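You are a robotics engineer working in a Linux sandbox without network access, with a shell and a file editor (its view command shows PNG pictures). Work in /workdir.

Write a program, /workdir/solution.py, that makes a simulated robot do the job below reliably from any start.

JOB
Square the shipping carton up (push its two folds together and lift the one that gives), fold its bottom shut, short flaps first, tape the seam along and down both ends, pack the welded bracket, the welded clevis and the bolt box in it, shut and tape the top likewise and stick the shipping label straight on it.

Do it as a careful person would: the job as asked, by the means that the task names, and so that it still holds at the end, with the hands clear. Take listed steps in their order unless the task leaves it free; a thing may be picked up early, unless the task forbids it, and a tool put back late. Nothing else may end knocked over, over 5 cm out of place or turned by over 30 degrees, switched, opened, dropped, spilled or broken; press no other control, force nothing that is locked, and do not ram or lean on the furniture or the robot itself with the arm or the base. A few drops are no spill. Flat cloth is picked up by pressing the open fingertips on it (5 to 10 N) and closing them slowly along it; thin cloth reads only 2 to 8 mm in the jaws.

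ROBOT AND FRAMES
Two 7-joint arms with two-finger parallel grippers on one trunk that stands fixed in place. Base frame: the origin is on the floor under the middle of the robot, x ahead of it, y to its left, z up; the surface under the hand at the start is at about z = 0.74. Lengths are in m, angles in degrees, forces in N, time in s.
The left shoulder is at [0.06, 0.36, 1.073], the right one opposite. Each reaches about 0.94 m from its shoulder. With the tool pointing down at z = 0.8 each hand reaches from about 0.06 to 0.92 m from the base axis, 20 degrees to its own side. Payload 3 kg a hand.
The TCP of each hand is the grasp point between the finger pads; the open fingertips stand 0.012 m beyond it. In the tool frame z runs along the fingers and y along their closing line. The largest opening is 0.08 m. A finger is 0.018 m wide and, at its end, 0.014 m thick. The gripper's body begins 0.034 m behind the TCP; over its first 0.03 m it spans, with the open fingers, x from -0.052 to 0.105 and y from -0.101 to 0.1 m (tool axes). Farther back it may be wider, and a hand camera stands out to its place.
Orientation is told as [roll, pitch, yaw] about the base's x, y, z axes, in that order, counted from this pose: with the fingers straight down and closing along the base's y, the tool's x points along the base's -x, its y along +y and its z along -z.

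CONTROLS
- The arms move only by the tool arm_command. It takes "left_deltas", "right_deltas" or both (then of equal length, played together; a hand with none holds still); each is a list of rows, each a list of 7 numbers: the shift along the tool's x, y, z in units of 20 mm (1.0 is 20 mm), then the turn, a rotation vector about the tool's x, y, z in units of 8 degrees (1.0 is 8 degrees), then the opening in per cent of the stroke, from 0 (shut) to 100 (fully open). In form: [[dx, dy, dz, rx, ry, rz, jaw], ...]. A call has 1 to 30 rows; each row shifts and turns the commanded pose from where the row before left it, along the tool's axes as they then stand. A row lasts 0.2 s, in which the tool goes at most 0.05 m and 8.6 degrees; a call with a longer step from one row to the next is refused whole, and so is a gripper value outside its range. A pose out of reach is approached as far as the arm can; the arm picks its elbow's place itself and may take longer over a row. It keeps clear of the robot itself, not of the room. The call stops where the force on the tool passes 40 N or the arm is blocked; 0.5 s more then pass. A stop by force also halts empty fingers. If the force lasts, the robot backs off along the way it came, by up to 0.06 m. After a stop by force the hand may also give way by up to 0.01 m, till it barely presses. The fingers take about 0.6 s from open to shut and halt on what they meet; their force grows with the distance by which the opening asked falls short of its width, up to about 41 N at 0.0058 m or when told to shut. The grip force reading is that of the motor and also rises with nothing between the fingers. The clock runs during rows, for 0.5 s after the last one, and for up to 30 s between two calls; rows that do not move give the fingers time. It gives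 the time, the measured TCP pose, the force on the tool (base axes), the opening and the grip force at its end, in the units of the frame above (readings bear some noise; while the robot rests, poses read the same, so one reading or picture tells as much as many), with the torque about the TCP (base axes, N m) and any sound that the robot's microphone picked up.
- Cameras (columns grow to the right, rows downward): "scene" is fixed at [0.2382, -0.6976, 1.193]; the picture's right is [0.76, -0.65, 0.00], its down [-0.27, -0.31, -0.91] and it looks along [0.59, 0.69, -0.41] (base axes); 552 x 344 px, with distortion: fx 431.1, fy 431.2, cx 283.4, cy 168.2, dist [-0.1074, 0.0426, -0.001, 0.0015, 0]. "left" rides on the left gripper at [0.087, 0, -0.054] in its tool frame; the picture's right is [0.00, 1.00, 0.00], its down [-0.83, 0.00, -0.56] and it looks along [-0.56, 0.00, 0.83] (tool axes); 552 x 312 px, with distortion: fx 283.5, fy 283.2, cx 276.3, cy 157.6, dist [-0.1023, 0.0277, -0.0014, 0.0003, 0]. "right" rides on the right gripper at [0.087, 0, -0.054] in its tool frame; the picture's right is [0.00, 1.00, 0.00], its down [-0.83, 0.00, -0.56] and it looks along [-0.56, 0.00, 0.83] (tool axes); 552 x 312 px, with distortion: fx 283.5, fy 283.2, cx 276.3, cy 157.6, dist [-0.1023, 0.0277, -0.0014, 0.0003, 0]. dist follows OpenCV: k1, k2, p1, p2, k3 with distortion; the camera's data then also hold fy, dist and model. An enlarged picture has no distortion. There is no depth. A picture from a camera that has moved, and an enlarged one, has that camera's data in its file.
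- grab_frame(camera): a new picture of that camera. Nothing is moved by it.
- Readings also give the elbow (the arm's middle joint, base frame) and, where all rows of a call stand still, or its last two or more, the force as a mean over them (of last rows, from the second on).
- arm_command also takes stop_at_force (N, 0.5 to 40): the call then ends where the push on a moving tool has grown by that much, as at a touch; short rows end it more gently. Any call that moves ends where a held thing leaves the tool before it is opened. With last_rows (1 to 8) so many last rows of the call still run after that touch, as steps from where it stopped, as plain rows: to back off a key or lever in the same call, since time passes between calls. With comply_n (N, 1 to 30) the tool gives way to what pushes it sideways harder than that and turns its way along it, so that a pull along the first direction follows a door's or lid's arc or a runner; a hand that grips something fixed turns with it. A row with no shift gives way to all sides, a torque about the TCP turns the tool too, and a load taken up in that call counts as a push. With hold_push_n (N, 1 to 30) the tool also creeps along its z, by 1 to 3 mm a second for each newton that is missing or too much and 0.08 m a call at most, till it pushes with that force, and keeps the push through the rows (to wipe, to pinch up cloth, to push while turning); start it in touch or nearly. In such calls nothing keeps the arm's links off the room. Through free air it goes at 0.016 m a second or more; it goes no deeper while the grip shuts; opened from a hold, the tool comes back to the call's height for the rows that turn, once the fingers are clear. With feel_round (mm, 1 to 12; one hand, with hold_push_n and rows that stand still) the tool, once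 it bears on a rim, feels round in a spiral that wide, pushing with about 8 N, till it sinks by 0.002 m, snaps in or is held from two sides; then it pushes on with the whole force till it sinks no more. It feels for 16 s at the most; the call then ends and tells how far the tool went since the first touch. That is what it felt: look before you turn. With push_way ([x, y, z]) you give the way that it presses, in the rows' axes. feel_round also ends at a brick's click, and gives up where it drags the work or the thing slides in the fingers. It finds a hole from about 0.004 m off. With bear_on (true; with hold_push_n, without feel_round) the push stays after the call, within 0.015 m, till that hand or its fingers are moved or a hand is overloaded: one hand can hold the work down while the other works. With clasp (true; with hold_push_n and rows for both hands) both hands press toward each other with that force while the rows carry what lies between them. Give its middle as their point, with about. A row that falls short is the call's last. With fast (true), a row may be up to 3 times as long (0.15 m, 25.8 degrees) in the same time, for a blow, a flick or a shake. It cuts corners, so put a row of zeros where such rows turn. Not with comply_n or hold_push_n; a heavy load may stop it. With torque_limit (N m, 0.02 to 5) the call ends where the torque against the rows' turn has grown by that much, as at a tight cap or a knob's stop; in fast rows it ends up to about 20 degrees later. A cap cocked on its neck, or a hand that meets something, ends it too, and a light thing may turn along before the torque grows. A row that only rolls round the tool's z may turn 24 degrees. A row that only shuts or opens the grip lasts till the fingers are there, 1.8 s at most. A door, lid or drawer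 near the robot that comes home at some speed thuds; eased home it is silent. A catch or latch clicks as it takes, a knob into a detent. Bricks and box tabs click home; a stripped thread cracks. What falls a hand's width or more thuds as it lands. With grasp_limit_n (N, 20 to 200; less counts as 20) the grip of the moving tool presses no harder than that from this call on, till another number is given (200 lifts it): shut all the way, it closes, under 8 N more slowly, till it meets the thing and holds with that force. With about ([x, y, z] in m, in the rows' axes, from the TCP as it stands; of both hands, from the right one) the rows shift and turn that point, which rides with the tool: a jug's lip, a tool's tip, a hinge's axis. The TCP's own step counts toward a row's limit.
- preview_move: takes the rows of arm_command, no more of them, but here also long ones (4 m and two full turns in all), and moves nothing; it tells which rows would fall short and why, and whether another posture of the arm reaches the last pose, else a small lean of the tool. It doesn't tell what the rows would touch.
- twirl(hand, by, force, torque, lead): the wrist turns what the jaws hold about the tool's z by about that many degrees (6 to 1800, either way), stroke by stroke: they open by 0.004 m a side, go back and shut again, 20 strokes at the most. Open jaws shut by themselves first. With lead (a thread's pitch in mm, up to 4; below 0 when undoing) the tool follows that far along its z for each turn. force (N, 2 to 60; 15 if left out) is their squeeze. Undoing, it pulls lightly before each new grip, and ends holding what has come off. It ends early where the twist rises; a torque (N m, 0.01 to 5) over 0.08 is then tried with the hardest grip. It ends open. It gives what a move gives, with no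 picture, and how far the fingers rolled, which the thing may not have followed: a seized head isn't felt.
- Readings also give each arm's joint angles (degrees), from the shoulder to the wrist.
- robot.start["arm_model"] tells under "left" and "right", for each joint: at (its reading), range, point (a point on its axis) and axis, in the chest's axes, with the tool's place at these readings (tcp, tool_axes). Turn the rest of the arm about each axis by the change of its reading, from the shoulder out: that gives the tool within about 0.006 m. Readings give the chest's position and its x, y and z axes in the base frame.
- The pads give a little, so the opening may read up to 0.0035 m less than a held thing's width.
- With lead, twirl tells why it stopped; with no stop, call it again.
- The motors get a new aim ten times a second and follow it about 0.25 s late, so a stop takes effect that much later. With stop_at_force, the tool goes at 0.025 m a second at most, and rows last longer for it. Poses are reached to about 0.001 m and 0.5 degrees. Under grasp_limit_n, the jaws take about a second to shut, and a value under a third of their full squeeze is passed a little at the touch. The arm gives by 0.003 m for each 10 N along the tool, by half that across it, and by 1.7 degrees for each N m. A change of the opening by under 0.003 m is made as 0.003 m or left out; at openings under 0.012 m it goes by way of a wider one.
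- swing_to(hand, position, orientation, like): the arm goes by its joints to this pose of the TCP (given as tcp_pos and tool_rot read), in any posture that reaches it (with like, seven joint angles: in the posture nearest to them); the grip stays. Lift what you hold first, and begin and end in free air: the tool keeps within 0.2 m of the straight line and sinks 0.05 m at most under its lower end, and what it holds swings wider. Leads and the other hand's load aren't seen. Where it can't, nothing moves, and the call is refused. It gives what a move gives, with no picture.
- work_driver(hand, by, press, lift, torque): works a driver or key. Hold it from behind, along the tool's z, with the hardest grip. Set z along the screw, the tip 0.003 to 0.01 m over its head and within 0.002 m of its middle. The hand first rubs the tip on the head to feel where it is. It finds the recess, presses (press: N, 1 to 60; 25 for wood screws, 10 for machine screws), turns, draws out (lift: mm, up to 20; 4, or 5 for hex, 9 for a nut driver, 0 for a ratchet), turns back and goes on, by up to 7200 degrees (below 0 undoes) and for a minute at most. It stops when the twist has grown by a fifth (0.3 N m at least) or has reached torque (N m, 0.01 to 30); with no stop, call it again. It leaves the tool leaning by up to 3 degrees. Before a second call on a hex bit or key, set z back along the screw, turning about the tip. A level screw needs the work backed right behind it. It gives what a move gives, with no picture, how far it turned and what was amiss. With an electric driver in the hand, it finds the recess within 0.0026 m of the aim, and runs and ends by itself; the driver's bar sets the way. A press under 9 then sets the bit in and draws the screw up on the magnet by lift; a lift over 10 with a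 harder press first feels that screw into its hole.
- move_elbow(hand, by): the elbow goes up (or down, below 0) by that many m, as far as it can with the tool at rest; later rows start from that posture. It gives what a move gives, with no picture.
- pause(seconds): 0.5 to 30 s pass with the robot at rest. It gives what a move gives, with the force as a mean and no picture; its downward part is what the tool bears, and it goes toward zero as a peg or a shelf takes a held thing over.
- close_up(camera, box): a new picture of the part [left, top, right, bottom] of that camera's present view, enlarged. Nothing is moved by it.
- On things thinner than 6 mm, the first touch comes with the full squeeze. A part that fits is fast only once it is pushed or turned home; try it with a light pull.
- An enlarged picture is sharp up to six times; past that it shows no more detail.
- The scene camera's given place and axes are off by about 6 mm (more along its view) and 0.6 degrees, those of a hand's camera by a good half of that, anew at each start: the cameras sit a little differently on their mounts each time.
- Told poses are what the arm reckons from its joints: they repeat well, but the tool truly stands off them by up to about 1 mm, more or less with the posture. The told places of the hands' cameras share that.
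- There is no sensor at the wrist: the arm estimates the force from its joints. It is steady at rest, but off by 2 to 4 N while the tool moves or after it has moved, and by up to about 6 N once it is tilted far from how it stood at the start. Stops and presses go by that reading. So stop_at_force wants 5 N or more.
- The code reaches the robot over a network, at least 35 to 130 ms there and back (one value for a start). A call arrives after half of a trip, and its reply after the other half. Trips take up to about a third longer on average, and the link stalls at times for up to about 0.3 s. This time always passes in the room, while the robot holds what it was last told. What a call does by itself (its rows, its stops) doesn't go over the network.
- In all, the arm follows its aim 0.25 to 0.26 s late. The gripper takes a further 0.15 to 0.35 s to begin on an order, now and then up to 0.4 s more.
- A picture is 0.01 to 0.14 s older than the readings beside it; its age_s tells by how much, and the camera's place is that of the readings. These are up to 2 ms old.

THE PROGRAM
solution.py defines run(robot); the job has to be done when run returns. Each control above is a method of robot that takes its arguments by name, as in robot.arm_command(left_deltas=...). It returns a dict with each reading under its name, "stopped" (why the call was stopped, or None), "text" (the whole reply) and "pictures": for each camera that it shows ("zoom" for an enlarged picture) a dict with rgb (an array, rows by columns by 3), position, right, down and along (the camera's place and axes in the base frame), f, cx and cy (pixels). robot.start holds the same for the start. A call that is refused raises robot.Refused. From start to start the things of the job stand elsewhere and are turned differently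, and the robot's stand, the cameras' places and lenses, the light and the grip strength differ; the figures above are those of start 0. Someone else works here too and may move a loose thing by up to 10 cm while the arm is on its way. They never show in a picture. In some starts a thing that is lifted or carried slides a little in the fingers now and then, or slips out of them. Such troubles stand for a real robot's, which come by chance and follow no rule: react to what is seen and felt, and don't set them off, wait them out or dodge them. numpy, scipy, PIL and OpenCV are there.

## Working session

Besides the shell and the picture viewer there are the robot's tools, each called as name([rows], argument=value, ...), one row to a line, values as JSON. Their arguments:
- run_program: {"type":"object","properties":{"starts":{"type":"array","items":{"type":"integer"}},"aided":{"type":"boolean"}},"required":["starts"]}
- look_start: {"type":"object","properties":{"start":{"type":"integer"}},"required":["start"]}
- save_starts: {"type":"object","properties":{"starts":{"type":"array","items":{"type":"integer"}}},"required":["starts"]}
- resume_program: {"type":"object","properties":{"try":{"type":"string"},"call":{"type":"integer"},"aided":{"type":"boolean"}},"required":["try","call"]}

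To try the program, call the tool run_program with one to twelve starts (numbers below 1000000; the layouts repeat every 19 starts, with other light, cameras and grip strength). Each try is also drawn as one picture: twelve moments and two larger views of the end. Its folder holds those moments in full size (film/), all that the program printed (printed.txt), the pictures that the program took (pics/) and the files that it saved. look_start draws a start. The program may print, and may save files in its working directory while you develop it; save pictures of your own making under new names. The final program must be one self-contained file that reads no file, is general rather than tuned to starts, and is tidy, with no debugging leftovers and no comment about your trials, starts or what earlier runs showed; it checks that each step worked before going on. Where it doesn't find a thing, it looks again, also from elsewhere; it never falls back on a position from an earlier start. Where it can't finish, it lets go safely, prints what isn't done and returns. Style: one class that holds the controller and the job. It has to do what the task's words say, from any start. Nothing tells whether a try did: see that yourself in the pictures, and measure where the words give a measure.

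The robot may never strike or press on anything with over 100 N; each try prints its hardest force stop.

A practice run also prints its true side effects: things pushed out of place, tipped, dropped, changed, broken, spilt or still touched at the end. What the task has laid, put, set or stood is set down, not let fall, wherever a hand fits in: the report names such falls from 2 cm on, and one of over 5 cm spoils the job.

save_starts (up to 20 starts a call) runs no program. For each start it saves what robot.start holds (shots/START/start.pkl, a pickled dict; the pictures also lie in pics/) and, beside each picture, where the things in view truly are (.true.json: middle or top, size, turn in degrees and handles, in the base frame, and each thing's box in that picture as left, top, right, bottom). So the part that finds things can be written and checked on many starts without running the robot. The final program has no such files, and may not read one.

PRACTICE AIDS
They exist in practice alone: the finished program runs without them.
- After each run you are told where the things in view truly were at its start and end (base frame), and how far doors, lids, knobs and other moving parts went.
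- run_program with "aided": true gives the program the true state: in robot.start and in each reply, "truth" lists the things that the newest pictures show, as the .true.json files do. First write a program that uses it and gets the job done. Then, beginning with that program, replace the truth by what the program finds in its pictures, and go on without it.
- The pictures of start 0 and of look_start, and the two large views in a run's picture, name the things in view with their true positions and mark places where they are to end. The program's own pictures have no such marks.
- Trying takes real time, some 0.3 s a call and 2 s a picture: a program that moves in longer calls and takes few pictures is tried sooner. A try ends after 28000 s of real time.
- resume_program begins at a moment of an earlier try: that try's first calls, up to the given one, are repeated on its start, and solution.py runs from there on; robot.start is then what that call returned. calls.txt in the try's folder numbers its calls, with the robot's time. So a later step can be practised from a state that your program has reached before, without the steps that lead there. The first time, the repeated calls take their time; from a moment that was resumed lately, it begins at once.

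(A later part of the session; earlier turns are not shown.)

```bash
cd /workdir; cat src/e_parts.py; cat dev/hook.py dev/exp.py dev/code.sh dev/sum.sh dev/lg.sh dev/ed.py
```

```text
    # ------------------------------------------------------------------ handling the parts

    def clearance(self, points, but):
        """How far the points keep from the bounding boxes of all things but one."""
        gap = 1.0
        for name, place in self.places.items():
            if name != but:
                local = (points - [place[0], place[1], TABLE]) @ turn(UP, place[2])
                for solid in SHAPES.get(name) or CARTON_BOUNDS[self.level]:
                    gap = min(gap, np.maximum(solid.min(axis=0) - local, local - solid.max(axis=0)).max(axis=1).min())
        return gap

    def opening(self, name):
        return 0.08 if name in self.tipped else PARTS[name][0] + 0.026

    def room(self, side, pose, name):
        """The clearance of a hand that is opened for the named part, at that pose and on its way there."""
        if not self.reaches(side, pose, 0.004) or pose[0][1] * SIGN[side] < -0.3:
            return -1.0
        points = hand_points(self.opening(name)) @ pose[1].T + pose[0]
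        return min(points[:, 2].min() - TABLE, *(self.clearance(points + UP * height, name) for height in (0, 0.04, 0.08)))

    def grasps(self, name, place, packing):
        """Poses that hold a part across its width, the plainest first; for packing, those from which it hangs low enough."""
        _, deep, shallow = PARTS[name]
        if name in self.tipped:
            ways = [(0, 0.772, 0, askew) for askew in (0, 15, -15, 90)]
        elif not packing:
            slide = 0.006 if name == "clevis" else 0.02
            ways = [(lean, height, aside, askew) for askew in (0, 12, -12) for aside in (0, slide, -slide)
                    for lean in (0, 20, -20, 35) for height in (deep, shallow - abs(lean) / 3000)]
        else:
            ways = [(30, 0.778, 0.025, 0), (-30, 0.778, -0.025, 0)] if name == "bolt box" else [(0, shallow, 0, 0)]
        return [(np.array([place[0], place[1], height]) + way(azimuth) * aside, hand(azimuth + askew, lean))
                for lean, height, aside, askew in ways for azimuth in 180 + wrap(place[2], 180) + np.array([0, 180])]

    def best_grasp(self, side, name, place, packing):
        """The first grasp with ample room, else the one with the most; None if there is no room."""
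        best, most = None, 0.0015
        for pose in self.grasps(name, place, packing):
            gap = self.room(side, pose, name)
            if gap > most:
                best, most = pose, gap
            if gap > 0.009:
                break
        return best

    def pick(self, side, name, packing):
        """Takes a part up after a last look from close above it; gives the grasp, or None if there is none now."""
        for _ in range(5):
            pose = self.best_grasp(side, name, self.places[name], packing)
            if pose is None:
                return None
            self.jaw[side] = 100
            self.travel({side: raised(pose, 0.11)}, 0.98)
            before, tipped, place = self.places[name], name in self.tipped, self.spot([self.shoot(side)], name)
            self.places[name] = self.find(name, side) if place is None else place
            if place is None or np.hypot(*(place - before)[:2]) > 0.012 or tipped != (name in self.tipped):
                continue
            spin = turn(UP, np.clip(wrap(place[2] - before[2], 180), -15, 15))
            pose = spin @ (pose[0] - [*before[:2], 0]) + [*place[:2], 0], spin @ pose[1]
            self.go(side, raised(pose, 0.06), jaw=self.opening(name) / 0.0008)
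            if not self.go(side, pose, stop_at_force=12):
                width = self.grip(side, 0)
                if width > 0.003 if tipped else abs(width - PARTS[name][0] + 0.001) < 0.004:
                    self.carried = side, name, pose
                    self.shift(side, UP * 0.03, step=0.01)
                    return pose
            self.grip(side, self.opening(name) / 0.0008)
            self.shift(side, UP * 0.1)
        raise RuntimeError(f"the {name} can't be gripped")

    def carry_height(self, name, start, end):
        """The least height of the TCP at which the hand and the part in it pass over all things between two poses."""
        bulk = np.vstack([disc(0, 0, 0.055, [TABLE - start[0][2]]), *(hand_points(0.04)[::5] @ pose[1].T for pose in (start, end))])
        points = (np.linspace(start[0], end[0], 12)[:, None] + bulk).reshape(-1, 3)
        return start[0][2] + next((lift for lift in (0.03, 0.06, 0.1) if self.clearance(points + UP * lift, name) > 0.012), 0.19)

    def free_spot(self, side, name, grasp, least_y):
        """A place left of least_y where this hand can put the part, best one where the right hand can pack it from."""
        place, choices = self.places[name], []
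        spin = turn(UP, wrap(200 - bearing(grasp[1][:, 0])))
        heading = wrap(place[2] + bearing(spin[:, 0]), 180)
        for x in np.arange(self.front_edge + 0.045, 0.86, 0.025):
            for y in np.arange(least_y, self.left_edge - 0.04, 0.02):
                pose = spin @ (grasp[0] - [*place[:2], 0]) + [x, y, 0], spin @ grasp[1]
                if self.reaches(side, pose, 0.015):
                    space = self.clearance(np.array([[x, y, TABLE]]), name)
                    handy = self.reaches("right", self.grasps(name, (x, y, heading), True)[0], 0.02)
                    choices.append((min(space, 0.075) + 0.012 * handy + 0.002 * y - 0.002 * x, pose, (x, y, heading)))
        for _, pose, spot in sorted(choices, key=lambda choice: -choice[0]):
            if self.room(side, pose, name) > 0.003:
                return pose, np.array(spot)
        return None

    def relay(self, name, least_y):
        """Moves a part to a free spot left of least_y."""
        for side in SIGN:
            grasp = self.best_grasp(side, name, self.places[name], False)
            if grasp is None or self.free_spot(side, name, grasp, least_y) is None:
                continue
            self.rest(OTHER[side])
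            grasp = self.pick(side, name, False)
            if grasp is not None:
                pose, spot = self.free_spot(side, name, grasp, least_y) or (grasp, self.places[name])
                self.travel({side: raised(pose, 0.03)}, self.carry_height(name, grasp, pose), step=0.035)
                self.places[name] = spot
                self.set_down(pose)
                return
        raise RuntimeError(f"no hand can move the {name}")

    def clear_parts(self, least_y):
        """Moves the parts that are in the way of the work on the carton, as far as a hand gets at them."""
        for name in sorted(PARTS, key=lambda name: -self.places[name][1] if name in self.places else 0):
            if name in self.places and self.places[name][1] < least_y - 0.01 and self.places[name][0] < 0.79:
                with suppress(RuntimeError):
                    self.repeat(lambda: self.relay(name, least_y), lambda: self.find(name, "left")[1] > least_y - 0.02)



# ======== development hook (not part of the final program)
import pickle, sys, json, os, traceback, time
np.set_printoptions(precision=4, suppress=True, linewidth=200)
LOG = open('log.txt', 'w')
def log(*a): print(*a, file=LOG, flush=True)
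def f1(v, n=1, k=1): return ','.join(f'{x*k:.{n}f}' for x in v)
class Proxy:
    def __init__(s, robot, n=0):
        s.r = robot; s.start = robot.start; s.Refused = robot.Refused; s.n = n; s.truth = {}; s.shots = []; s.job = None
    def __getattr__(s, name):
        def call(**k):
            st = [f.name for f in traceback.extract_stack()[:-1] if f.name not in ('_run_module_as_main', '_run_code', 'run', 'move', 'go', 'go_both', 'shift', '<module>', '<listcomp>', '<dictcomp>', '<lambda>', 'wrapped', 'attempt', 'exp')]
            try: r = getattr(s.r, name)(**k)
            except s.Refused as e: log('REFUSED', name, e); raise
            s.n += 1
            if name == 'grab_frame':
                s.truth = {t['name']: t for t in r.get('truth', [])}
                s.shots.append((s.n, k['camera'], {a: b for a, b in s.job.state.items() if a not in ('pictures', 'text', 'arm_model', 'truth')}, r['pictures'][k['camera']], s.truth, st[-3:]))
                log(f"#{s.n} pic{len(s.shots)-1} {k['camera']}")
            else:
                notes = [l[:170] for l in r['text'].split('\n') if not l.startswith(('left_', 'right_', 'time_s', 'chest', 'left joints', 'right joints', 'stops so far')) and l.strip()]
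                out = f"#{s.n} {r['time_s']:.0f} {'/'.join(st[-2:])}"
                for h in SIGN:
                    if h + '_deltas' in k or k.get('hand') == h:
                        out += f" {h[0].upper()} {f1(r[h+'_tcp_pos'],0,1e3)} F{f1(r[h+'_force'],0)} w{r[h+'_width']*1e3:.1f}{'g%.0f' % r[h+'_gripper_force'] if r[h+'_gripper_force'] > 5 else ''} q{f1(r[h+'_joint angles'],0)}"
                log(out, *(['!!', *notes] if notes else []))
            return r
        return call
    def save(s):
        sh = [(n, c, st, {**p, 'rgb': cv2.imencode('.png', p['rgb'])[1]}, t, w) for n, c, st, p, t, w in s.shots]
        pickle.dump({'shots': sh, 'grey': s.job.grey, 'mount': s.job.mount}, open('shots.pkl', 'wb'))
NAMES = {'bracket': 'welded bracket', 'clevis': 'welded clevis', 'bolt box': 'bolt box', 'feeder': 'label feeder', 'gun': 'red tape gun', 'label': 'shipping label'}
def run(robot):
    cfg = json.load(open('/workdir/out/cfg.json'))
    saved = pickle.load(open(cfg['state'], 'rb')) if cfg.get('state') else None
    px = Proxy(robot, saved['n'] if saved else 0); job = Packer(px); px.job = job
    if saved: job.__dict__.update(saved['vars'])
    try: exp(job, px, cfg)
    except Exception: log(traceback.format_exc()); print(traceback.format_exc().strip().split("\n")[-1][:100])
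    finally: px.save()
def exp(j, px, cfg):
    def watch(name):
        f = getattr(j, name)
        def wrapped(*a, **k):
            r = f(*a, **k)
            show = lambda v: None if v is None else np.round(v, 4)
            if name in ('find_lying', 'find_standing'):
                log('  >>', name, a, show(j.places['carton']), show(r) if name == 'find_standing' else '', 'match %.2f' % j.last_match)
                t = px.truth.get('shipping carton')
                if t: log('     truth', t['centre'], t['yaw'], t.get('tilt'), {k[16:].replace(' flap', ''): v['now'] for k, v in px.truth.items() if 'now' in v and 'carton' in k})
            elif name == 'search': j.last_match = r[1]
            elif name in ('taped', 'packed'): log('  >>', name, a, r)
            elif name == 'spot':
                t = px.truth.get(NAMES[a[1]]); log('  >> spot', a[1], show(r), 'match %.2f' % j.last_match, 'truth', t and (t['centre'], t['yaw'], t.get('tilt')))
            return r
        setattr(j, name, wrapped)
    for name in ('find_lying', 'find_standing', 'search', 'spot', 'taped', 'packed'): watch(name)
    lg = j.let_go
    def let_go(): log('  !! LET GO', traceback.format_exc()[-400:]); lg()
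    j.let_go = let_go
    def T(tag, *names, cam='scene', pic=False, at=None, size=.3):
        r = px.r.grab_frame(camera=cam); px.n += 1; tr = {t['name']: t for t in r.get('truth', [])}; t = tr.get('shipping carton')
        log('  T', tag, t and (t['centre'], t['yaw'], t.get('tilt')), {k[16:].replace(' flap', ''): v['now'] for k, v in tr.items() if 'now' in v and any(n in k for n in names)}, [(k, v['centre'], v.get('yaw'), v.get('tilt')) for k, v in tr.items() if 'now' not in v and 'centre' in v and any(n in k for n in names)], 'L', j.state['left_force'], 'R', j.state['right_force'])
        p = r['pictures'][cam]
        if at is not None:
            v = np.column_stack([p['right'], p['down'], p['along']]).T @ (at - p['position']); x = v[:2] / v[2]; x = x * (1 - .1 * x @ x); u, w = p['f'] * x[0] + p['cx'], p['f'] * x[1] + p['cy']; hw = p['f'] * size / v[2] / 2; H = p['rgb'].shape[0]; hh = hw * H / 552
            p = px.r.close_up(camera=cam, box=[int(max(0, u - hw)), int(max(0, w - hh)), int(min(552, u + hw)), int(min(H, w + hh))])['pictures']['zoom']; px.n += 1
        if pic or at is not None: cv2.imwrite(f'v_{tag}.png', p['rgb'][..., ::-1])
    j.T = T
    if cfg.get('code'):
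        j.aim = {s: j.pose(s) if np.linalg.norm(j.pose(s)[0] - j.aim[s][0]) > .012 else j.aim[s] for s in SIGN}
        exec(open(cfg['code']).read(), {**globals(), 'j': j, 'self': j, 'px': px, 'T': T}); return
    steps = j.steps()
    for i in range(cfg.get('first', 0), cfg.get('last', 99) + 1):
        if i >= len(steps): break
        pickle.dump({'n': px.n, 'vars': {k: v for k, v in j.__dict__.items() if k not in ('robot', 'state') and not callable(v)}}, open(f'state{i}.pkl', 'wb'))
        log(f'==== step {i} {steps[i][0]} after call {px.n}', {k: np.round(v, 3).tolist() for k, v in j.places.items()}, j.front_edge, j.left_edge)
        steps[i][1]()
    pickle.dump({'n': px.n, 'vars': {k: v for k, v in j.__dict__.items() if k not in ('robot', 'state') and not callable(v)}}, open(f'state{i+1}.pkl', 'wb'))
    log('==== end after call', px.n)
    j.rest('left', 'right')
#!/bin/bash
# code.sh stateN rundir <<code
cd /workdir; cat > out/code.py; d=$(ls -d runs/$2* | head -1); echo "{\"code\":\"/workdir/out/code.py\",\"state\":\"/workdir/$d/state$1.pkl\"}" > out/cfg.json; python3 -c "import pickle;print('$d call',pickle.load(open('$d/state$1.pkl','rb'))['n'])"; dev/build.sh
#!/bin/bash
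# sum.sh runprefix : steps, troubles and checks of each try
for d in /workdir/runs/$1*; do echo "#### $(basename $d) grip $(grep -o 'g[0-9][0-9]' $d/log.txt | sort | tail -1) | $(grep '^====' $d/log.txt | sed 's/==== step \([0-9]\).*after call \([0-9]*\).*/\1:\2/; s/==== end after call/end/' | tr '\n' ' ')"
grep "!! [^hL]\|!! heard.*\(stop\|thud\|leant\)\|Error\|REFUSED\|>> \(taped\|packed\).*False\|^  ##" $d/log.txt | grep -v "set_down.*changed by\|flip.*changed by" | sed 's/ q[-0-9,]*//g; s/; the commanded.*//' | cut -c1-${W:-210} | head -${N:-14}; done
#!/bin/bash
# lg.sh rundir [from-pattern] : log without pictures and joint angles
d=$(ls -d /workdir/runs/$1* | head -1); sed -n "/${2:-.}/,\$p" $d/log.txt | grep -v "^#[0-9]* pic\|^  File\|^    [a-z~]\|^  *[~^]" | sed 's/ q[-0-9,]*//g' | cut -c1-${W:-190}
"""from ed import R ; R(file_letter, old, new)"""
import glob
def R(letter,old,new,count=1):
    p=glob.glob(f'/workdir/src/{letter}_*.py')[0]; s=open(p).read()
    assert s.count(old)>=1,('missing',old[:60]); assert count!=1 or s.count(old)==1,('many',old[:60])
    open(p,'w').write(s.replace(old,new))
def F(letter,name,new):
    """replaces the whole method/function"""
    import re
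    p=glob.glob(f'/workdir/src/{letter}_*.py')[0]; s=open(p).read()
    m=re.search(r'^( *)def '+name+r'\(',s,re.M); ind=m.group(1)
    e=re.search(r'\n\n+(?='+ind+r'\S|\S|\Z)',s[m.start():]); end=m.start()+e.start() if e else len(s)
    open(p,'w').write(s[:m.start()]+new.strip('\n')+s[end:])
```

```bash
cd /workdir; cat src/f_job.py
```

```text
    # ------------------------------------------------------------------ squaring the carton up

    def work_spot(self):
        """Where the upright carton is worked on: in reach of both hands, and with room for its flaps by the feeder."""
        feeder = np.vstack(placed(SHAPES["feeder"], self.places["feeder"]))
        return np.array([max(0.67, self.front_edge + 0.09), np.clip(feeder[:, 1].min() - 0.15, -0.27, -0.18), -8.0])

    def lay_out(self):
        """Draws the flat carton straight before the robot, where both hands reach its folds."""
        goal = np.array([self.front_edge + 0.075, max(self.places["carton"][1], -0.32), -90.0])
        self.clear_parts(max(goal[1] + 0.36, self.work_spot()[1] + 0.28))
        for _ in range(6):
            place = self.find_lying()
            miss = goal - place[:3]
            if np.all(np.abs(miss) < [0.009, 0.015, 7]):
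                return
            # The card only turns with the fingertips while it slides, so a short way is given a bow.
            bow = np.array([0.0, np.clip(abs(miss[2]) * 0.003 - np.hypot(*miss[:2]) / 2, 0.0, 0.05)])
            poses = [(np.array([*(place[:2] + miss[:2] * 1.07 * share + bow * sin(180 * share)), TABLE + 0.018]),
                      hand(place[2] + miss[2] * 1.15 * share + 270)) for share in np.linspace(0, 1, 12)]
            self.rest("left")
            self.jaw["right"] = 100
            self.travel({"right": raised(poses[0], 0.02)}, 0.9)
            self.go("right", poses[0], step=0.004)
            self.go("right", *poses[1:], step=0.01)
            self.shift("right", UP * 0.05, step=0.02)
        raise RuntimeError("the flat carton can't be drawn into reach")

    def open_tube(self):
        """Pushes the folds together, lifts the right one and takes it over the top, well past square."""
        x, y, heading, shear = self.places["carton"]
        along, shear = way(heading), max(shear, 2.0)
        fold = np.array([x, y, TABLE + 0.014]) - along * (LENGTH + WIDTH * cos(shear)) / 2 - way(heading + 90) * 0.008

        def poses(angle, squeeze):
            away = max(0.0, 0.041 - 0.058 * cos(angle) / sin(angle)) - squeeze * max(0.0, cos(angle))
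            left = fold - along * (0.008 + away) if anchored else fold - along * 0.075 + UP * 0.18
            right = fold + along * (LENGTH + 0.0105) + (WIDTH - squeeze) * (along * cos(angle) + UP * sin(angle))
            return (left, hand(heading + 180, 6)), (right, hand(heading, 6))

        anchored = True
        self.jaw = dict.fromkeys(SIGN, 55)
        self.travel({side: raised(pose, 0.05) for side, pose in zip(SIGN, poses(shear, -0.007))}, 0.98)
        if self.go_both(poses(shear, -0.007), stop_at_force=12):
            raise RuntimeError("a finger came down on the carton")
        self.go_both(poses(shear, 0.0))
        angle, squeeze = shear, 0.0
        schedule = [(2, 12), (2.5, 22), (5, 24), (10, 24), (15, 22), (20, 20), (27, 16), (34, 14),
                    *[(goal, 13) for goal in range(41, 98, 7)], (103, 12), (111, 10), (120, 8), (130, 6), (137, 5), (110, 5), (95, 4)]
        for goal, force in schedule:
            if goal < shear:
                continue
            push = self.force("right") @ (along * cos(angle) + UP * sin(angle))
            harder = np.clip((force - push) / 2200, -0.006, 0.008)
            self.go_both(*[poses(angle + (goal - angle) * t, squeeze + harder * t) for t in (0.25, 0.5, 0.75, 1)])
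            angle, squeeze = goal, squeeze + harder
            if angle == 34 and np.linalg.norm(self.pose("right")[0] - self.pose("left")[0]) > 0.377:
                self.go_both(*[poses(back, squeeze) for back in np.linspace(34, 2, 12)], poses(2, -0.007), step=0.01)
                raise RuntimeError("the fold doesn't give")
            if angle == 97:
                anchored = False
                self.go("left", shifted(self.aim["left"], -along * 0.006), poses(angle, squeeze)[0], step=0.03)
        self.shift("right", along * 0.005 + UP * 0.03, step=0.005)

    def stand_up(self):
        """Clasps the lying tube by its ends and stands it on its top flaps."""
        x, y, heading, _ = self.places["carton"]
        start = np.array([x, y, TABLE + 0.085])
        ahead = self.front_edge + 0.105
        end = np.array([ahead, max(self.work_spot()[1], 0.26 - np.sqrt(0.765 ** 2 - (ahead - 0.08) ** 2)), ON_FLAPS - 0.0005])
        high = [1, 1, 0] * end + UP * 0.915

        def hold(centre, gap, roll, azimuth=90):
            return clasp(centre, azimuth, gap, roll, 48)

        self.jaw = dict.fromkeys(SIGN, 70)
        self.travel(dict(zip(SIGN, hold(start + UP * 0.06, 0.144, -33, heading + 180))), 0.98)
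        self.go_both(hold(start, 0.129, -33, heading + 180))
        self.go_both(hold(start, 0.108, -33, heading + 180), step=0.003)
        self.go_both(hold(start + UP * 0.09, 0.108, -33, heading + 180), hold(high, 0.108, -33), step=0.02)
        self.go_both(*[hold(high, 0.108, roll) for roll in range(-27, 58, 6)])
        self.go_both(hold(end, 0.108, 57), step=0.01)
        self.level, self.places["carton"] = ON_FLAPS, np.array([ahead - 0.007, end[1], -90.0, 90.0])
        self.go_both(hold(end, 0.134, 57), step=0.005)
        self.go_both(hold(end + UP * 0.15, 0.154, 0))

    def square_up(self):
        self.lay_out()
        self.repeat(self.open_tube, lambda: self.find_lying()[3] > 70)
        self.stand_up()

    # ------------------------------------------------------------------ folding the flaps

    def on_short(self, sign, angle, gap, radius=0.052, y=0.0):
        return on_flap(self.at(sign * (LENGTH + BOARD) / 2, y, SHORT_HINGE - LONG_HINGE), sign * way(self.heading), angle, radius, gap)

    def on_long(self, sign, angle, gap, radius, x=0.0):
        return on_flap(self.at(x, sign * (WIDTH + BOARD) / 2), sign * way(self.heading + 90), angle, radius, gap)

    def push_long(self, sign, angle, gap=0.0):
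        """The pose that pushes the left (+1) or right (-1) long flap to this angle."""
        rotation = hand(self.heading + 90 * sign, np.interp(angle, (-30, 0), (35, 52)))
        return touch(rotation, *self.on_long(sign, angle, gap, np.interp(angle, (0, 55), (0.069, 0.047))))

    def crease_both_shorts(self):
        """Folds both short flaps of the crosswise tube well over at once, so that they stay leaning in."""
        def poses(angle, gap=0.0):
            rotations = {sign: hand(self.heading + 22 - 90 * sign) for sign in (-1, 1)}
            return [touch(rotation, *self.on_short(sign, angle, gap), -np.sign(sign * rotation[:, 1] @ way(self.heading)))
                    for sign, rotation in rotations.items()]

        self.jaw = dict.fromkeys(SIGN, 100)
        self.travel(dict(zip(SIGN, poses(0, 0.013))), 1.07)
        self.go_both(poses(0), step=0.01)
        self.go_both(*[poses(angle) for angle in range(5, 121, 5)])
        self.go_both(*[poses(angle, 0.003) for angle in range(111, 54, -8)])
        self.go_both([raised(pose, 0.08) for pose in poses(55, 0.003)])

    def turn_carton(self):
        """Pinches the near long flap and slides the tube round to the work spot, its seam pointing away."""
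        start, goal = self.places["carton"][:3], self.work_spot()
        arm = -way(start[2] + 90) * (WIDTH + BOARD) / 2
        steps = [start, (start[0], goal[1], start[2]), *np.linspace((start[0], goal[1], start[2]), (start[0], *goal[1:]), 17), goal]
        poses = [(np.array([x, y, 0.972]) + turn(UP, heading - start[2]) @ arm, hand(heading)) for x, y, heading in steps]
        self.rest("left")
        self.jaw["right"] = 40
        self.travel({"right": raised(poses[0], 0.05)})
        self.go("right", poses[0], step=0.02)
        self.grip("right", 0)
        self.go("right", *poses[1:], step=0.01)
        self.places["carton"] = np.array([*goal, 90.0])
        self.grip("right", 60)
        self.shift("right", UP * 0.07)

    def tuck_longs(self, start):
        """Holds the short flaps down till the left long flap is over them, and then brings the right one over."""
        between = self.at(0, -0.046, -0.008), hand(self.heading - 90)
        self.jaw = dict.fromkeys(SIGN, 100)
        self.travel({"left": raised(self.push_long(1, start, 0.03), 0.1), "right": raised(between, 0.14)})
        self.go_both((self.push_long(1, start, 0.01), raised(between, 0.07)), step=0.02)
        self.go("right", between, step=0.008)
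        self.go("left", *[self.push_long(1, angle) for angle in np.arange(start, 65, 4)])
        self.go_both(*[(self.push_long(1, 64 + 4 * k), raised(between, 0.033 * k)) for k in (1, 2, 3, 4)])
        self.go("right", raised(self.push_long(-1, start, 0.03), 0.1), self.push_long(-1, start, 0.02), step=0.025, jaw=60)
        self.go("right", *[self.push_long(-1, angle) for angle in np.arange(start, 81, 4)], step=0.008)

    def catch_longs(self):
        """Brings both long flaps most of the way down again from where they have sprung back to."""
        self.jaw = {"left": 100, "right": 60}
        self.travel({side: self.push_long(sign, 12, 0.012) for side, sign in SIGN.items()})
        self.go_both(*[(self.push_long(1, angle), self.push_long(-1, angle)) for angle in range(12, 81, 4)])

    def hold_longs(self):
        """Presses the long flaps home and leaves the left hand holding both, at the near end of the seam."""
        self.go_both(*[(self.push_long(1, angle), self.push_long(-1, angle)) for angle in (85, 89, 93)])
        self.press("right", self.push_long(-1, 93), 9)
        self.go("left", *[self.push_long(1, angle, 0.003) for angle in (80, 65, 50, 35, 18)])
        self.go("left", raised(self.push_long(1, 18, 0.01), 0.02), jaw=0)
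        slanted = hand(self.heading + 150, 25)
        finger = np.sign(slanted[:, 1] @ way(self.heading + 90))
        self.go("left", *[touch(slanted, *self.on_long(1, angle, gap, 0.056, -0.07), finger, 0)
                          for angle, gap in [(18, 0.012), *((angle, 0) for angle in range(18, 89, 5))]])
        across = self.at(-0.075, 0, 0.002) - slanted @ [0.009, 0, 0.012], slanted
        self.go("left", raised(across, 0.001), jaw=45, step=0.005)
        self.press("left", across, 12)
        self.shift("right", [0, -0.02, 0.1], step=0.02)

    def fold_bottom(self):
        self.find_standing(0, 0)
        self.crease_both_shorts()
        self.find_standing(58, 0)
        self.turn_carton()
        self.find_standing(58, 0)
        self.tuck_longs(0)
        self.hold_longs()

    def crease_each_short(self):
        """Folds the short flaps of the packed carton well over in turn, while the left hand holds its rim."""
        def pose(sign, angle, gap=0.0):
            return touch(hand(self.heading + 180), *self.on_short(sign, angle, gap, np.interp(angle, (0, 50), (0.066, 0.052)), -0.025))

        rim = touch(hand(self.heading + 90, 45), self.at(0, 0.074, 0.002), UP)
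        self.jaw = {"left": 5, "right": 60}
        self.travel({"left": raised(rim, 0.01)})
        self.go("left", raised(rim, -0.009), step=0.004)
        for sign in (-1, 1):
            self.travel({"right": pose(sign, 0, 0.012)}, 0.96)
            self.go("right", *[pose(sign, angle) for angle in range(0, 121, 5)])
            self.go("right", *[pose(sign, angle, 0.004) for angle in range(107, 54, -13)])
        self.go_both([raised(self.aim[side], 0.1) for side in SIGN])

    def raise_longs(self):
        """Brings the spread long flaps upright, from where they spring back only a little."""
        def poses(outward, gap=0.0):
            if outward < 35:
                return [touch(hand(self.heading + 90 * sign, 35), *self.on_long(sign, -outward, gap, 0.066)) for sign in (1, -1)]
            rotations = {sign: hand(self.heading + 90 * sign, 35) for sign in (1, -1)}
            return [(self.on_long(sign, -outward, -BOARD / 2, FLAP)[0] + sign * way(self.heading + 90) * (gap - 0.001)
                     - rotation @ [-0.009, 0, 0.003], rotation) for sign, rotation in rotations.items()]

        self.jaw = dict.fromkeys(SIGN, 80)
        self.travel(dict(zip(SIGN, poses(78, 0.013))), 0.97, step=0.03)
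        self.go_both(*[poses(outward) for outward in np.linspace(78, 0, 20)])
        self.go_both(*[poses(outward, outward / 4400) for outward in np.linspace(6, 35, 6)])
        self.go_both([raised(pose, 0.08) for pose in poses(35, 0.008)])

    def fold_top(self):
        self.find_standing(0, -75)
        self.rest("left", "right")
        self.crease_each_short()
        self.raise_longs()
        self.find_standing(60, -27)
        self.tuck_longs(-32)
        self.hold_longs()

    # ------------------------------------------------------------------ taping

    def gun_pose(self, x, h, pitch, normal=90, force=0.0, point=ROLLER, y=0.0):
        """The pose that puts a point of the gun at (x, h) over the seam and presses with force against the normal."""
        outward = np.array([cos(normal), sin(normal)])
        frame = np.array([[-sin(pitch), cos(pitch)], [cos(pitch), sin(pitch)]])
        lever = frame @ point
        across = np.array([-lever[1], lever[0]])
        give = force * (0.00042 * outward + 0.022 * across * (across @ outward))
        x, h = np.array([x, h]) - give - lever
        rotation = axes(UP * cos(pitch) - way(self.heading) * sin(pitch), way(self.heading + 90))
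        return self.at(x, y, h + 0.0005), turn(rotation[:, 1], -GUN_LEAN) @ rotation

    def take_gun(self):
        """Grips the gun by its handle and lifts it."""
        x, y, heading = self.find("gun", "right")
        grasp = np.array([x, y, TABLE]) + turn(UP, heading) @ GUN_GRIP, hand(heading + 180, GUN_LEAN)
        self.jaw["right"] = 100
        self.travel({"right": raised(grasp, 0.06)}, 0.92)
        if self.go("right", grasp, stop_at_force=12) or abs(self.grip("right", 0) - 0.022) > 0.003:
            raise RuntimeError("the tape gun's handle isn't in the jaws")
        self.carried = "right", "gun", grasp
        self.shift("right", UP * 0.03, step=0.015)

    def beside_carton(self):
        """The pose through which the gun passes between lying flat and standing over the seam."""
        return self.at(0.03, -0.26) * [1, 1, 0] + UP * 0.98, self.gun_pose(0, 0, 45)[1]

    def tape_end(self, sign, pitch):
        """Rolls the tape onto the far (+1) or near (-1) end, in short strokes: the jaws bear most under a growing push."""
        x, normal = sign * (LENGTH / 2 + BOARD + ROLLER_RADIUS), 90 - 90 * sign
        for h in np.linspace(-0.054, -0.015, 4) if sign > 0 else np.linspace(-0.007, -0.043, 4):
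            self.go("right", self.gun_pose(x, h, pitch, normal, -1), self.gun_pose(x, h, pitch, normal, 6),
                    self.gun_pose(x, h + sign * 0.013, pitch, normal, 10), step=0.004)

    def cut_tape(self):
        """Tips the gun till its blade bites."""
        for pitch, force in ((44, 6), (41, 8), (44, 12), (38, 10)):
            self.go("right", self.gun_pose(-0.119, -0.033, pitch, point=BLADE), step=0.006)
            self.go("right", self.gun_pose(-LENGTH / 2 - BOARD, -0.033, pitch, 180, force, BLADE), step=0.003)
            if "snap" in self.state["text"]:
                return

    def draw_tape(self):
        """Rolls the tape up the far end, along the seam and down the near end, and cuts it there."""
        gun = self.gun_pose
        self.go("right", self.beside_carton(), gun(0.145, 0.03, 8, y=-0.12), gun(0.14, -0.02, 5))
        self.go("right", gun(0.133, -0.054, 5), step=0.01)
        self.tape_end(1, 5)
        self.go("right", gun(0.129, -0.002, 5), gun(0.129, 0.012, 5), gun(0.122, 0.021, 5), gun(0.106, 0.021, 5), step=0.006)
        self.go("right", gun(0.106, 0.014, 5), step=0.003)
        top = 0.014 - self.press("right", self.aim["right"], 5)
        self.go("right", gun(0, top, 5), step=0.008)
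        hold = touch(hand(self.heading + 90, 45), *self.on_long(1, 90, 0, 0.027))
        self.shift("left", UP * 0.03, step=0.01)
        self.go("left", shifted(self.aim["left"], way(self.heading + 90) * 0.06), raised(hold, 0.03), jaw=100)
        self.go("left", raised(hold, -0.001), step=0.01)
        self.press("left", hold, 18)
        self.go("right", gun(-0.106, top, 10), step=0.008)
        self.go("right", gun(-0.108, 0.02, 14), gun(-0.12, 0.02, 25), gun(-0.131, 0.012, 35), gun(-0.133, -0.002, 50),
                gun(-0.131, -0.007, 60), step=0.008)
        self.tape_end(-1, 60)
        self.go("right", gun(-0.131, -0.055, 60), step=0.004)
        self.cut_tape()
        self.go("right", gun(-0.14, -0.05, 42), gun(-0.145, 0.03, 25), step=0.015)

    def return_gun(self):
        self.go("right", self.gun_pose(-0.03, 0.06, 15, y=-0.03), self.gun_pose(0.05, 0.05, 20, y=-0.17), self.beside_carton(),
                raised(self.carried[2], 0.05))
        self.set_down(self.carried[2])

    def taped(self):
        """Whether tape shows all along the seam and down both ends."""
        self.find_standing(90, 90, 35)
        views = self.view_standing(0, SIGN)
        self.rest("left")
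        for sign in (1, -1):
            views += self.look(right=(self.at(sign * 0.085, 0), self.heading + 90 - 90 * sign, CAMERA_TILT, 0.17))
        track = [(x, BOARD, UP) for x in np.linspace(-0.095, 0.095, 14)]
        track += [(sign * (LENGTH / 2 + BOARD), h, sign * way(self.heading)) for sign in (1, -1) for h in (-0.016, -0.03, -0.044)]
        for x, h, outward in track:
            points = np.array([self.at(x, y, h) for y in (-0.04, -0.012, 0.012, 0.04)])
            if not any(self.sample(view, view["tint"][..., 0], points) @ [-0.5, 0.5, 0.5, -0.5] > 0.06
                       for view in views if (view["origin"] - points[0]) @ outward > 0.02):
                return False
        return True

    def tape_once(self):
        if np.linalg.norm(self.aim["left"][0] - self.at(-0.075, 0)) > 0.05:
            self.restore_gun()
            self.find_standing(87, 35, 90)
            self.catch_longs()
            self.hold_longs()
        self.find_standing(90, 90, sides=["right"])
        self.take_gun()
        self.draw_tape()
        self.return_gun()
        self.shift("left", UP * 0.08)

    def restore_gun(self):
        self.find("gun", "right")

    def tape(self):
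        self.repeat(self.tape_once, self.taped, 5)
        self.restore_gun()

    # ------------------------------------------------------------------ packing

    def flip(self):
        """Clasps the carton by its long walls and turns it end over end onto its taped bottom."""
        goal = self.work_spot()
        start = self.at(0, 0) * [1, 1, 0] + UP * 0.845
        high, end = np.array([*goal[:2], 0.94]), np.array([*goal[:2], 0.827])

        def hold(centre, gap, roll, heading=goal[2]):
            return clasp(centre, heading + 90, gap, -roll, np.interp(roll, (0, 90, 120, 180), (-60, -80, -90, -135)))

        self.rest("left", "right")
        self.jaw = dict.fromkeys(SIGN, 60)
        self.travel({side: (self.at(0, 0.22 * sign, 0.12), hand(180 + 55 * sign)) for side, sign in SIGN.items()})
        self.go_both(hold(start + UP * 0.15, 0.14, 0, self.heading), hold(start, 0.095, 0, self.heading))
        self.go_both(hold(start, 0.072, 0, self.heading), step=0.003)
        self.go_both(hold(start + UP * 0.05, 0.072, 0, self.heading), hold(high, 0.072, 0), step=0.02)
        self.go_both(*[hold(high, 0.072, roll) for roll in range(5, 181, 5)])
        self.go_both(hold(end + UP * 0.02, 0.072, 180), step=0.015)
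        self.go_both(hold(end - UP * 0.004, 0.072, 180), step=0.003, stop_at_force=6)
        self.level, self.places["carton"] = ON_BOTTOM, np.array([*goal, 90.0])
        self.go_both([shifted(self.aim[side], way(goal[2] + 90) * 0.028 * sign) for side, sign in SIGN.items()], step=0.005)
        self.go_both(hold(end + UP * 0.15, 0.13, 180))

    def spread(self):
        """Bends both long flaps far out, so that a hand can come down on the rim."""
        def poses(outward, gap=0.0):
            contacts = {sign: self.on_long(sign, -outward, -BOARD - gap, 0.058) for sign in (1, -1)}
            return [touch(hand(self.heading + 90 * sign, 22), point, -normal) for sign, (point, normal) in contacts.items()]

        self.jaw = dict.fromkeys(SIGN, 80)
        self.travel(dict(zip(SIGN, poses(0, 0.012))), 0.98, step=0.03)
        self.go_both(*[poses(outward) for outward in range(0, 146, 5)])
        self.go_both(*[poses(outward) for outward in range(138, 84, -7)])
        self.go_both([raised(pose, 0.08) for pose in poses(89)])

    def put_in(self, name):
        """Brings a part into the right hand's reach, takes it and lowers it into its corner of the carton."""
        self.find_standing(0, -75)
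        for _ in range(4):
            self.find(name, "left" if self.places[name][1] > 0.15 else "right")
            if self.best_grasp("right", name, self.places[name], True) is None:
                self.relay(name, self.places["carton"][1] + 0.28)
                continue
            self.rest("left")
            if self.pick("right", name, True) is not None:
                break
        else:
            raise RuntimeError(f"the {name} can't be brought into reach")
        x, y, azimuth = {"bracket": (0.046, 0.029, 180), "clevis": (0.044, -0.033, 180), "bolt box": (-0.046, 0, 0)}[name]
        width = self.state["right_width"]
        pose = self.at(x, np.sign(y) * min(abs(y), 0.047 - width / 2), -0.036), hand(self.heading + azimuth)
        self.travel({"right": raised(pose, 0.12)}, 0.945, step=0.035)
        self.go("right", raised(pose, 0.03), step=0.02)
        self.go("right", pose, step=0.004)
        self.carried = None
        self.grip("right", min(100, (width + 0.01) / 0.0008))
        self.shift("right", UP * 0.17, step=0.03)

    def packed(self, name):
        """Whether the part shows on the carton's floor."""
        self.rest("left")
        view, = self.look(right=(self.at(0, 0, -0.08), self.heading + 180, 8, 0.32))
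        inside = self.paint(view, placed([block((-0.1, 0.1), (-0.06, 0.06), (0, 0.04))], self.places["carton"]))
        return bool(self.blobs(self.colour(view, name) * inside))

    def turn_over(self):
        self.flip()
        self.find_standing(0, 0)
        self.spread()

    def pack(self):
        for name in PARTS:
            self.repeat(lambda: self.put_in(name), lambda: self.packed(name), 7)
            del self.places[name]

    # ------------------------------------------------------------------ labelling

    def label(self):
        """Peels the label off its feeder, lays it along the seam, far end first, and presses it on."""
        self.rest("right")
        place = self.find("feeder", "left")
        heading = place[2]
        hinge = np.array([place[0], place[1], TABLE + LABEL_HEIGHT + 0.001]) - way(heading) * PANEL / 2
        grasp = pinch(hinge, heading, 36, 0.022)
        self.jaw["left"] = 60
        self.travel({"left": shifted(grasp, -way(heading) * 0.07 + UP * 0.06)})
        self.go("left", shifted(grasp, -way(heading) * 0.05), step=0.02)
        self.go("left", grasp, step=0.01)
        self.grip("left", 0)
        self.go("left", *[shifted(grasp, -way(heading) * back + UP * up) for back, up in ((0.005, 0.02), (0.015, 0.05), (0.03, 0.12))], step=0.01)

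        def lay(slope):
            hinge = self.at(1.5 * PANEL, 0, 0.002) + 2 * PANEL * (UP * sin(slope) - way(self.heading) * cos(slope))
            return pinch(hinge, self.heading, np.interp(slope, (0, 50), (55, 33)), 0.026)

        self.go("left", raised(lay(50), 0.06))
        self.go("left", raised(lay(50), 0.01), step=0.02)
        self.go("left", *[lay(slope) for slope in range(50, -1, -5)], step=0.005)
        self.grip("left", 12)
        self.shift("left", -0.036 * self.aim["left"][1][:, 2], step=0.004)
        self.shift("left", [-0.03, 0, 0.06])
        self.rest("left")
        self.jaw["right"] = 50
        for panel in (1, 0, -1):
            pad = touch(hand(self.heading + 180), self.at(panel * PANEL, 0, 0.002), UP)
            self.travel({"right": raised(pad, 0.006)}, 0.88, step=0.02)
            self.go("right", raised(pad, -0.004), step=0.002)
        self.shift("right", UP * 0.05, step=0.02)

    def steps(self):
        return [("look round", self.survey), ("square the carton up", self.square_up),
                ("fold the bottom shut", self.fold_bottom), ("tape the bottom", self.tape),
                ("turn the carton over", self.turn_over), ("pack the parts", self.pack),
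                ("fold the top shut", self.fold_top), ("tape the top", self.tape), ("stick the label on", self.label)]

    def work(self):
        steps = self.steps()
        for index, (_, step) in enumerate(steps):
            try:
                step()
            except (RuntimeError, self.robot.Refused) as trouble:
                print(f"Stopped, since {trouble}. Not done: " + ", ".join(name for name, _ in steps[index:]))
                self.let_go()
                break
        self.rest("left", "right")


def run(robot):
    Packer(robot).work()
```

```bash
cd /workdir; cat out/G.py; cat dev/sheet.py dev/v.sh
```

```text
gun=self.gun_pose
def G(tag,**k):
    r=px.r.grab_frame(camera='right'); px.n+=1; t=next(t for t in r['truth'] if 'gun' in t['name']); p,R=self.pose('right'); Rv=turn(R[:,1],GUN_LEAN)@R
    roller=p+Rv@[*ROLLER,0]-self.at(0,0,0.0005); c=next((t for t in r['truth'] if t['name']=='shipping carton'),None)
    log('  G',tag,'centre in hand',f1(Rv.T@(t['centre']-p),1,1e3),t['yaw'],t['tilt'],'roller',f1([roller@way(self.heading),roller[2]],1,1e3),'T %.2f'%(np.array(self.state['right_ft_torque'])@way(self.heading+90)),'L',self.state['left_force'],c and (c['centre'],c['yaw']))
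    if k: T(tag,**k)
def S(tag):
    p,R=self.pose('right'); Rv=turn(R[:,1],GUN_LEAN)@R; roller=p+Rv@[*ROLLER,0]-self.at(0,0,0.0005)
    log('  S',tag,'roller',f1([roller@way(self.heading),roller[2]],1,1e3),'T %.2f'%(np.array(self.state['right_ft_torque'])@way(self.heading+90)),'F',f1(self.force('right'),1),'w%.1f'%(self.state['right_width']*1e3),[l for l in self.state['text'].split('\n') if 'heard' in l])
import sys
from PIL import Image, ImageDraw
def sheet(files,out,cols=3,scale=1.0,labels=None):
    ims=[Image.open(f).convert('RGB') for f in files]
    w=max(i.width for i in ims); h=max(i.height for i in ims)
    w2,h2=int(w*scale),int(h*scale)
    rows=(len(ims)+cols-1)//cols
    S=Image.new('RGB',(w2*cols,h2*rows))
    for k,i in enumerate(ims):
        s=min(w2/i.width,h2/i.height)
        i=i.resize((int(i.width*s),int(i.height*s)),Image.LANCZOS)
        d=ImageDraw.Draw(i); t=labels[k] if labels else '/'.join(files[k].split('/')[-3:])
        d.rectangle([0,0,6*len(t)+4,12],fill=(0,0,0)); d.text((2,0),t,fill=(255,255,0))
        S.paste(i,((k%cols)*w2,(k//cols)*h2))
    S.save(out)
if __name__=='__main__':
    sheet(sys.argv[4:],sys.argv[1],int(sys.argv[2]),float(sys.argv[3]))
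#!/bin/bash
# contact sheet of v_*.png of the newest run
d=${RUN:-$(ls -d /workdir/runs/*/ | sort | tail -1)}; cd $d; sed 's/ q[-0-9,]*//g' log.txt | cut -c1-${W:-300} | tail -${N:-60}
python3 /workdir/dev/sheet.py /workdir/out/a.png ${1:-3} ${2:-1} $(ls v_*.png | sort)
```

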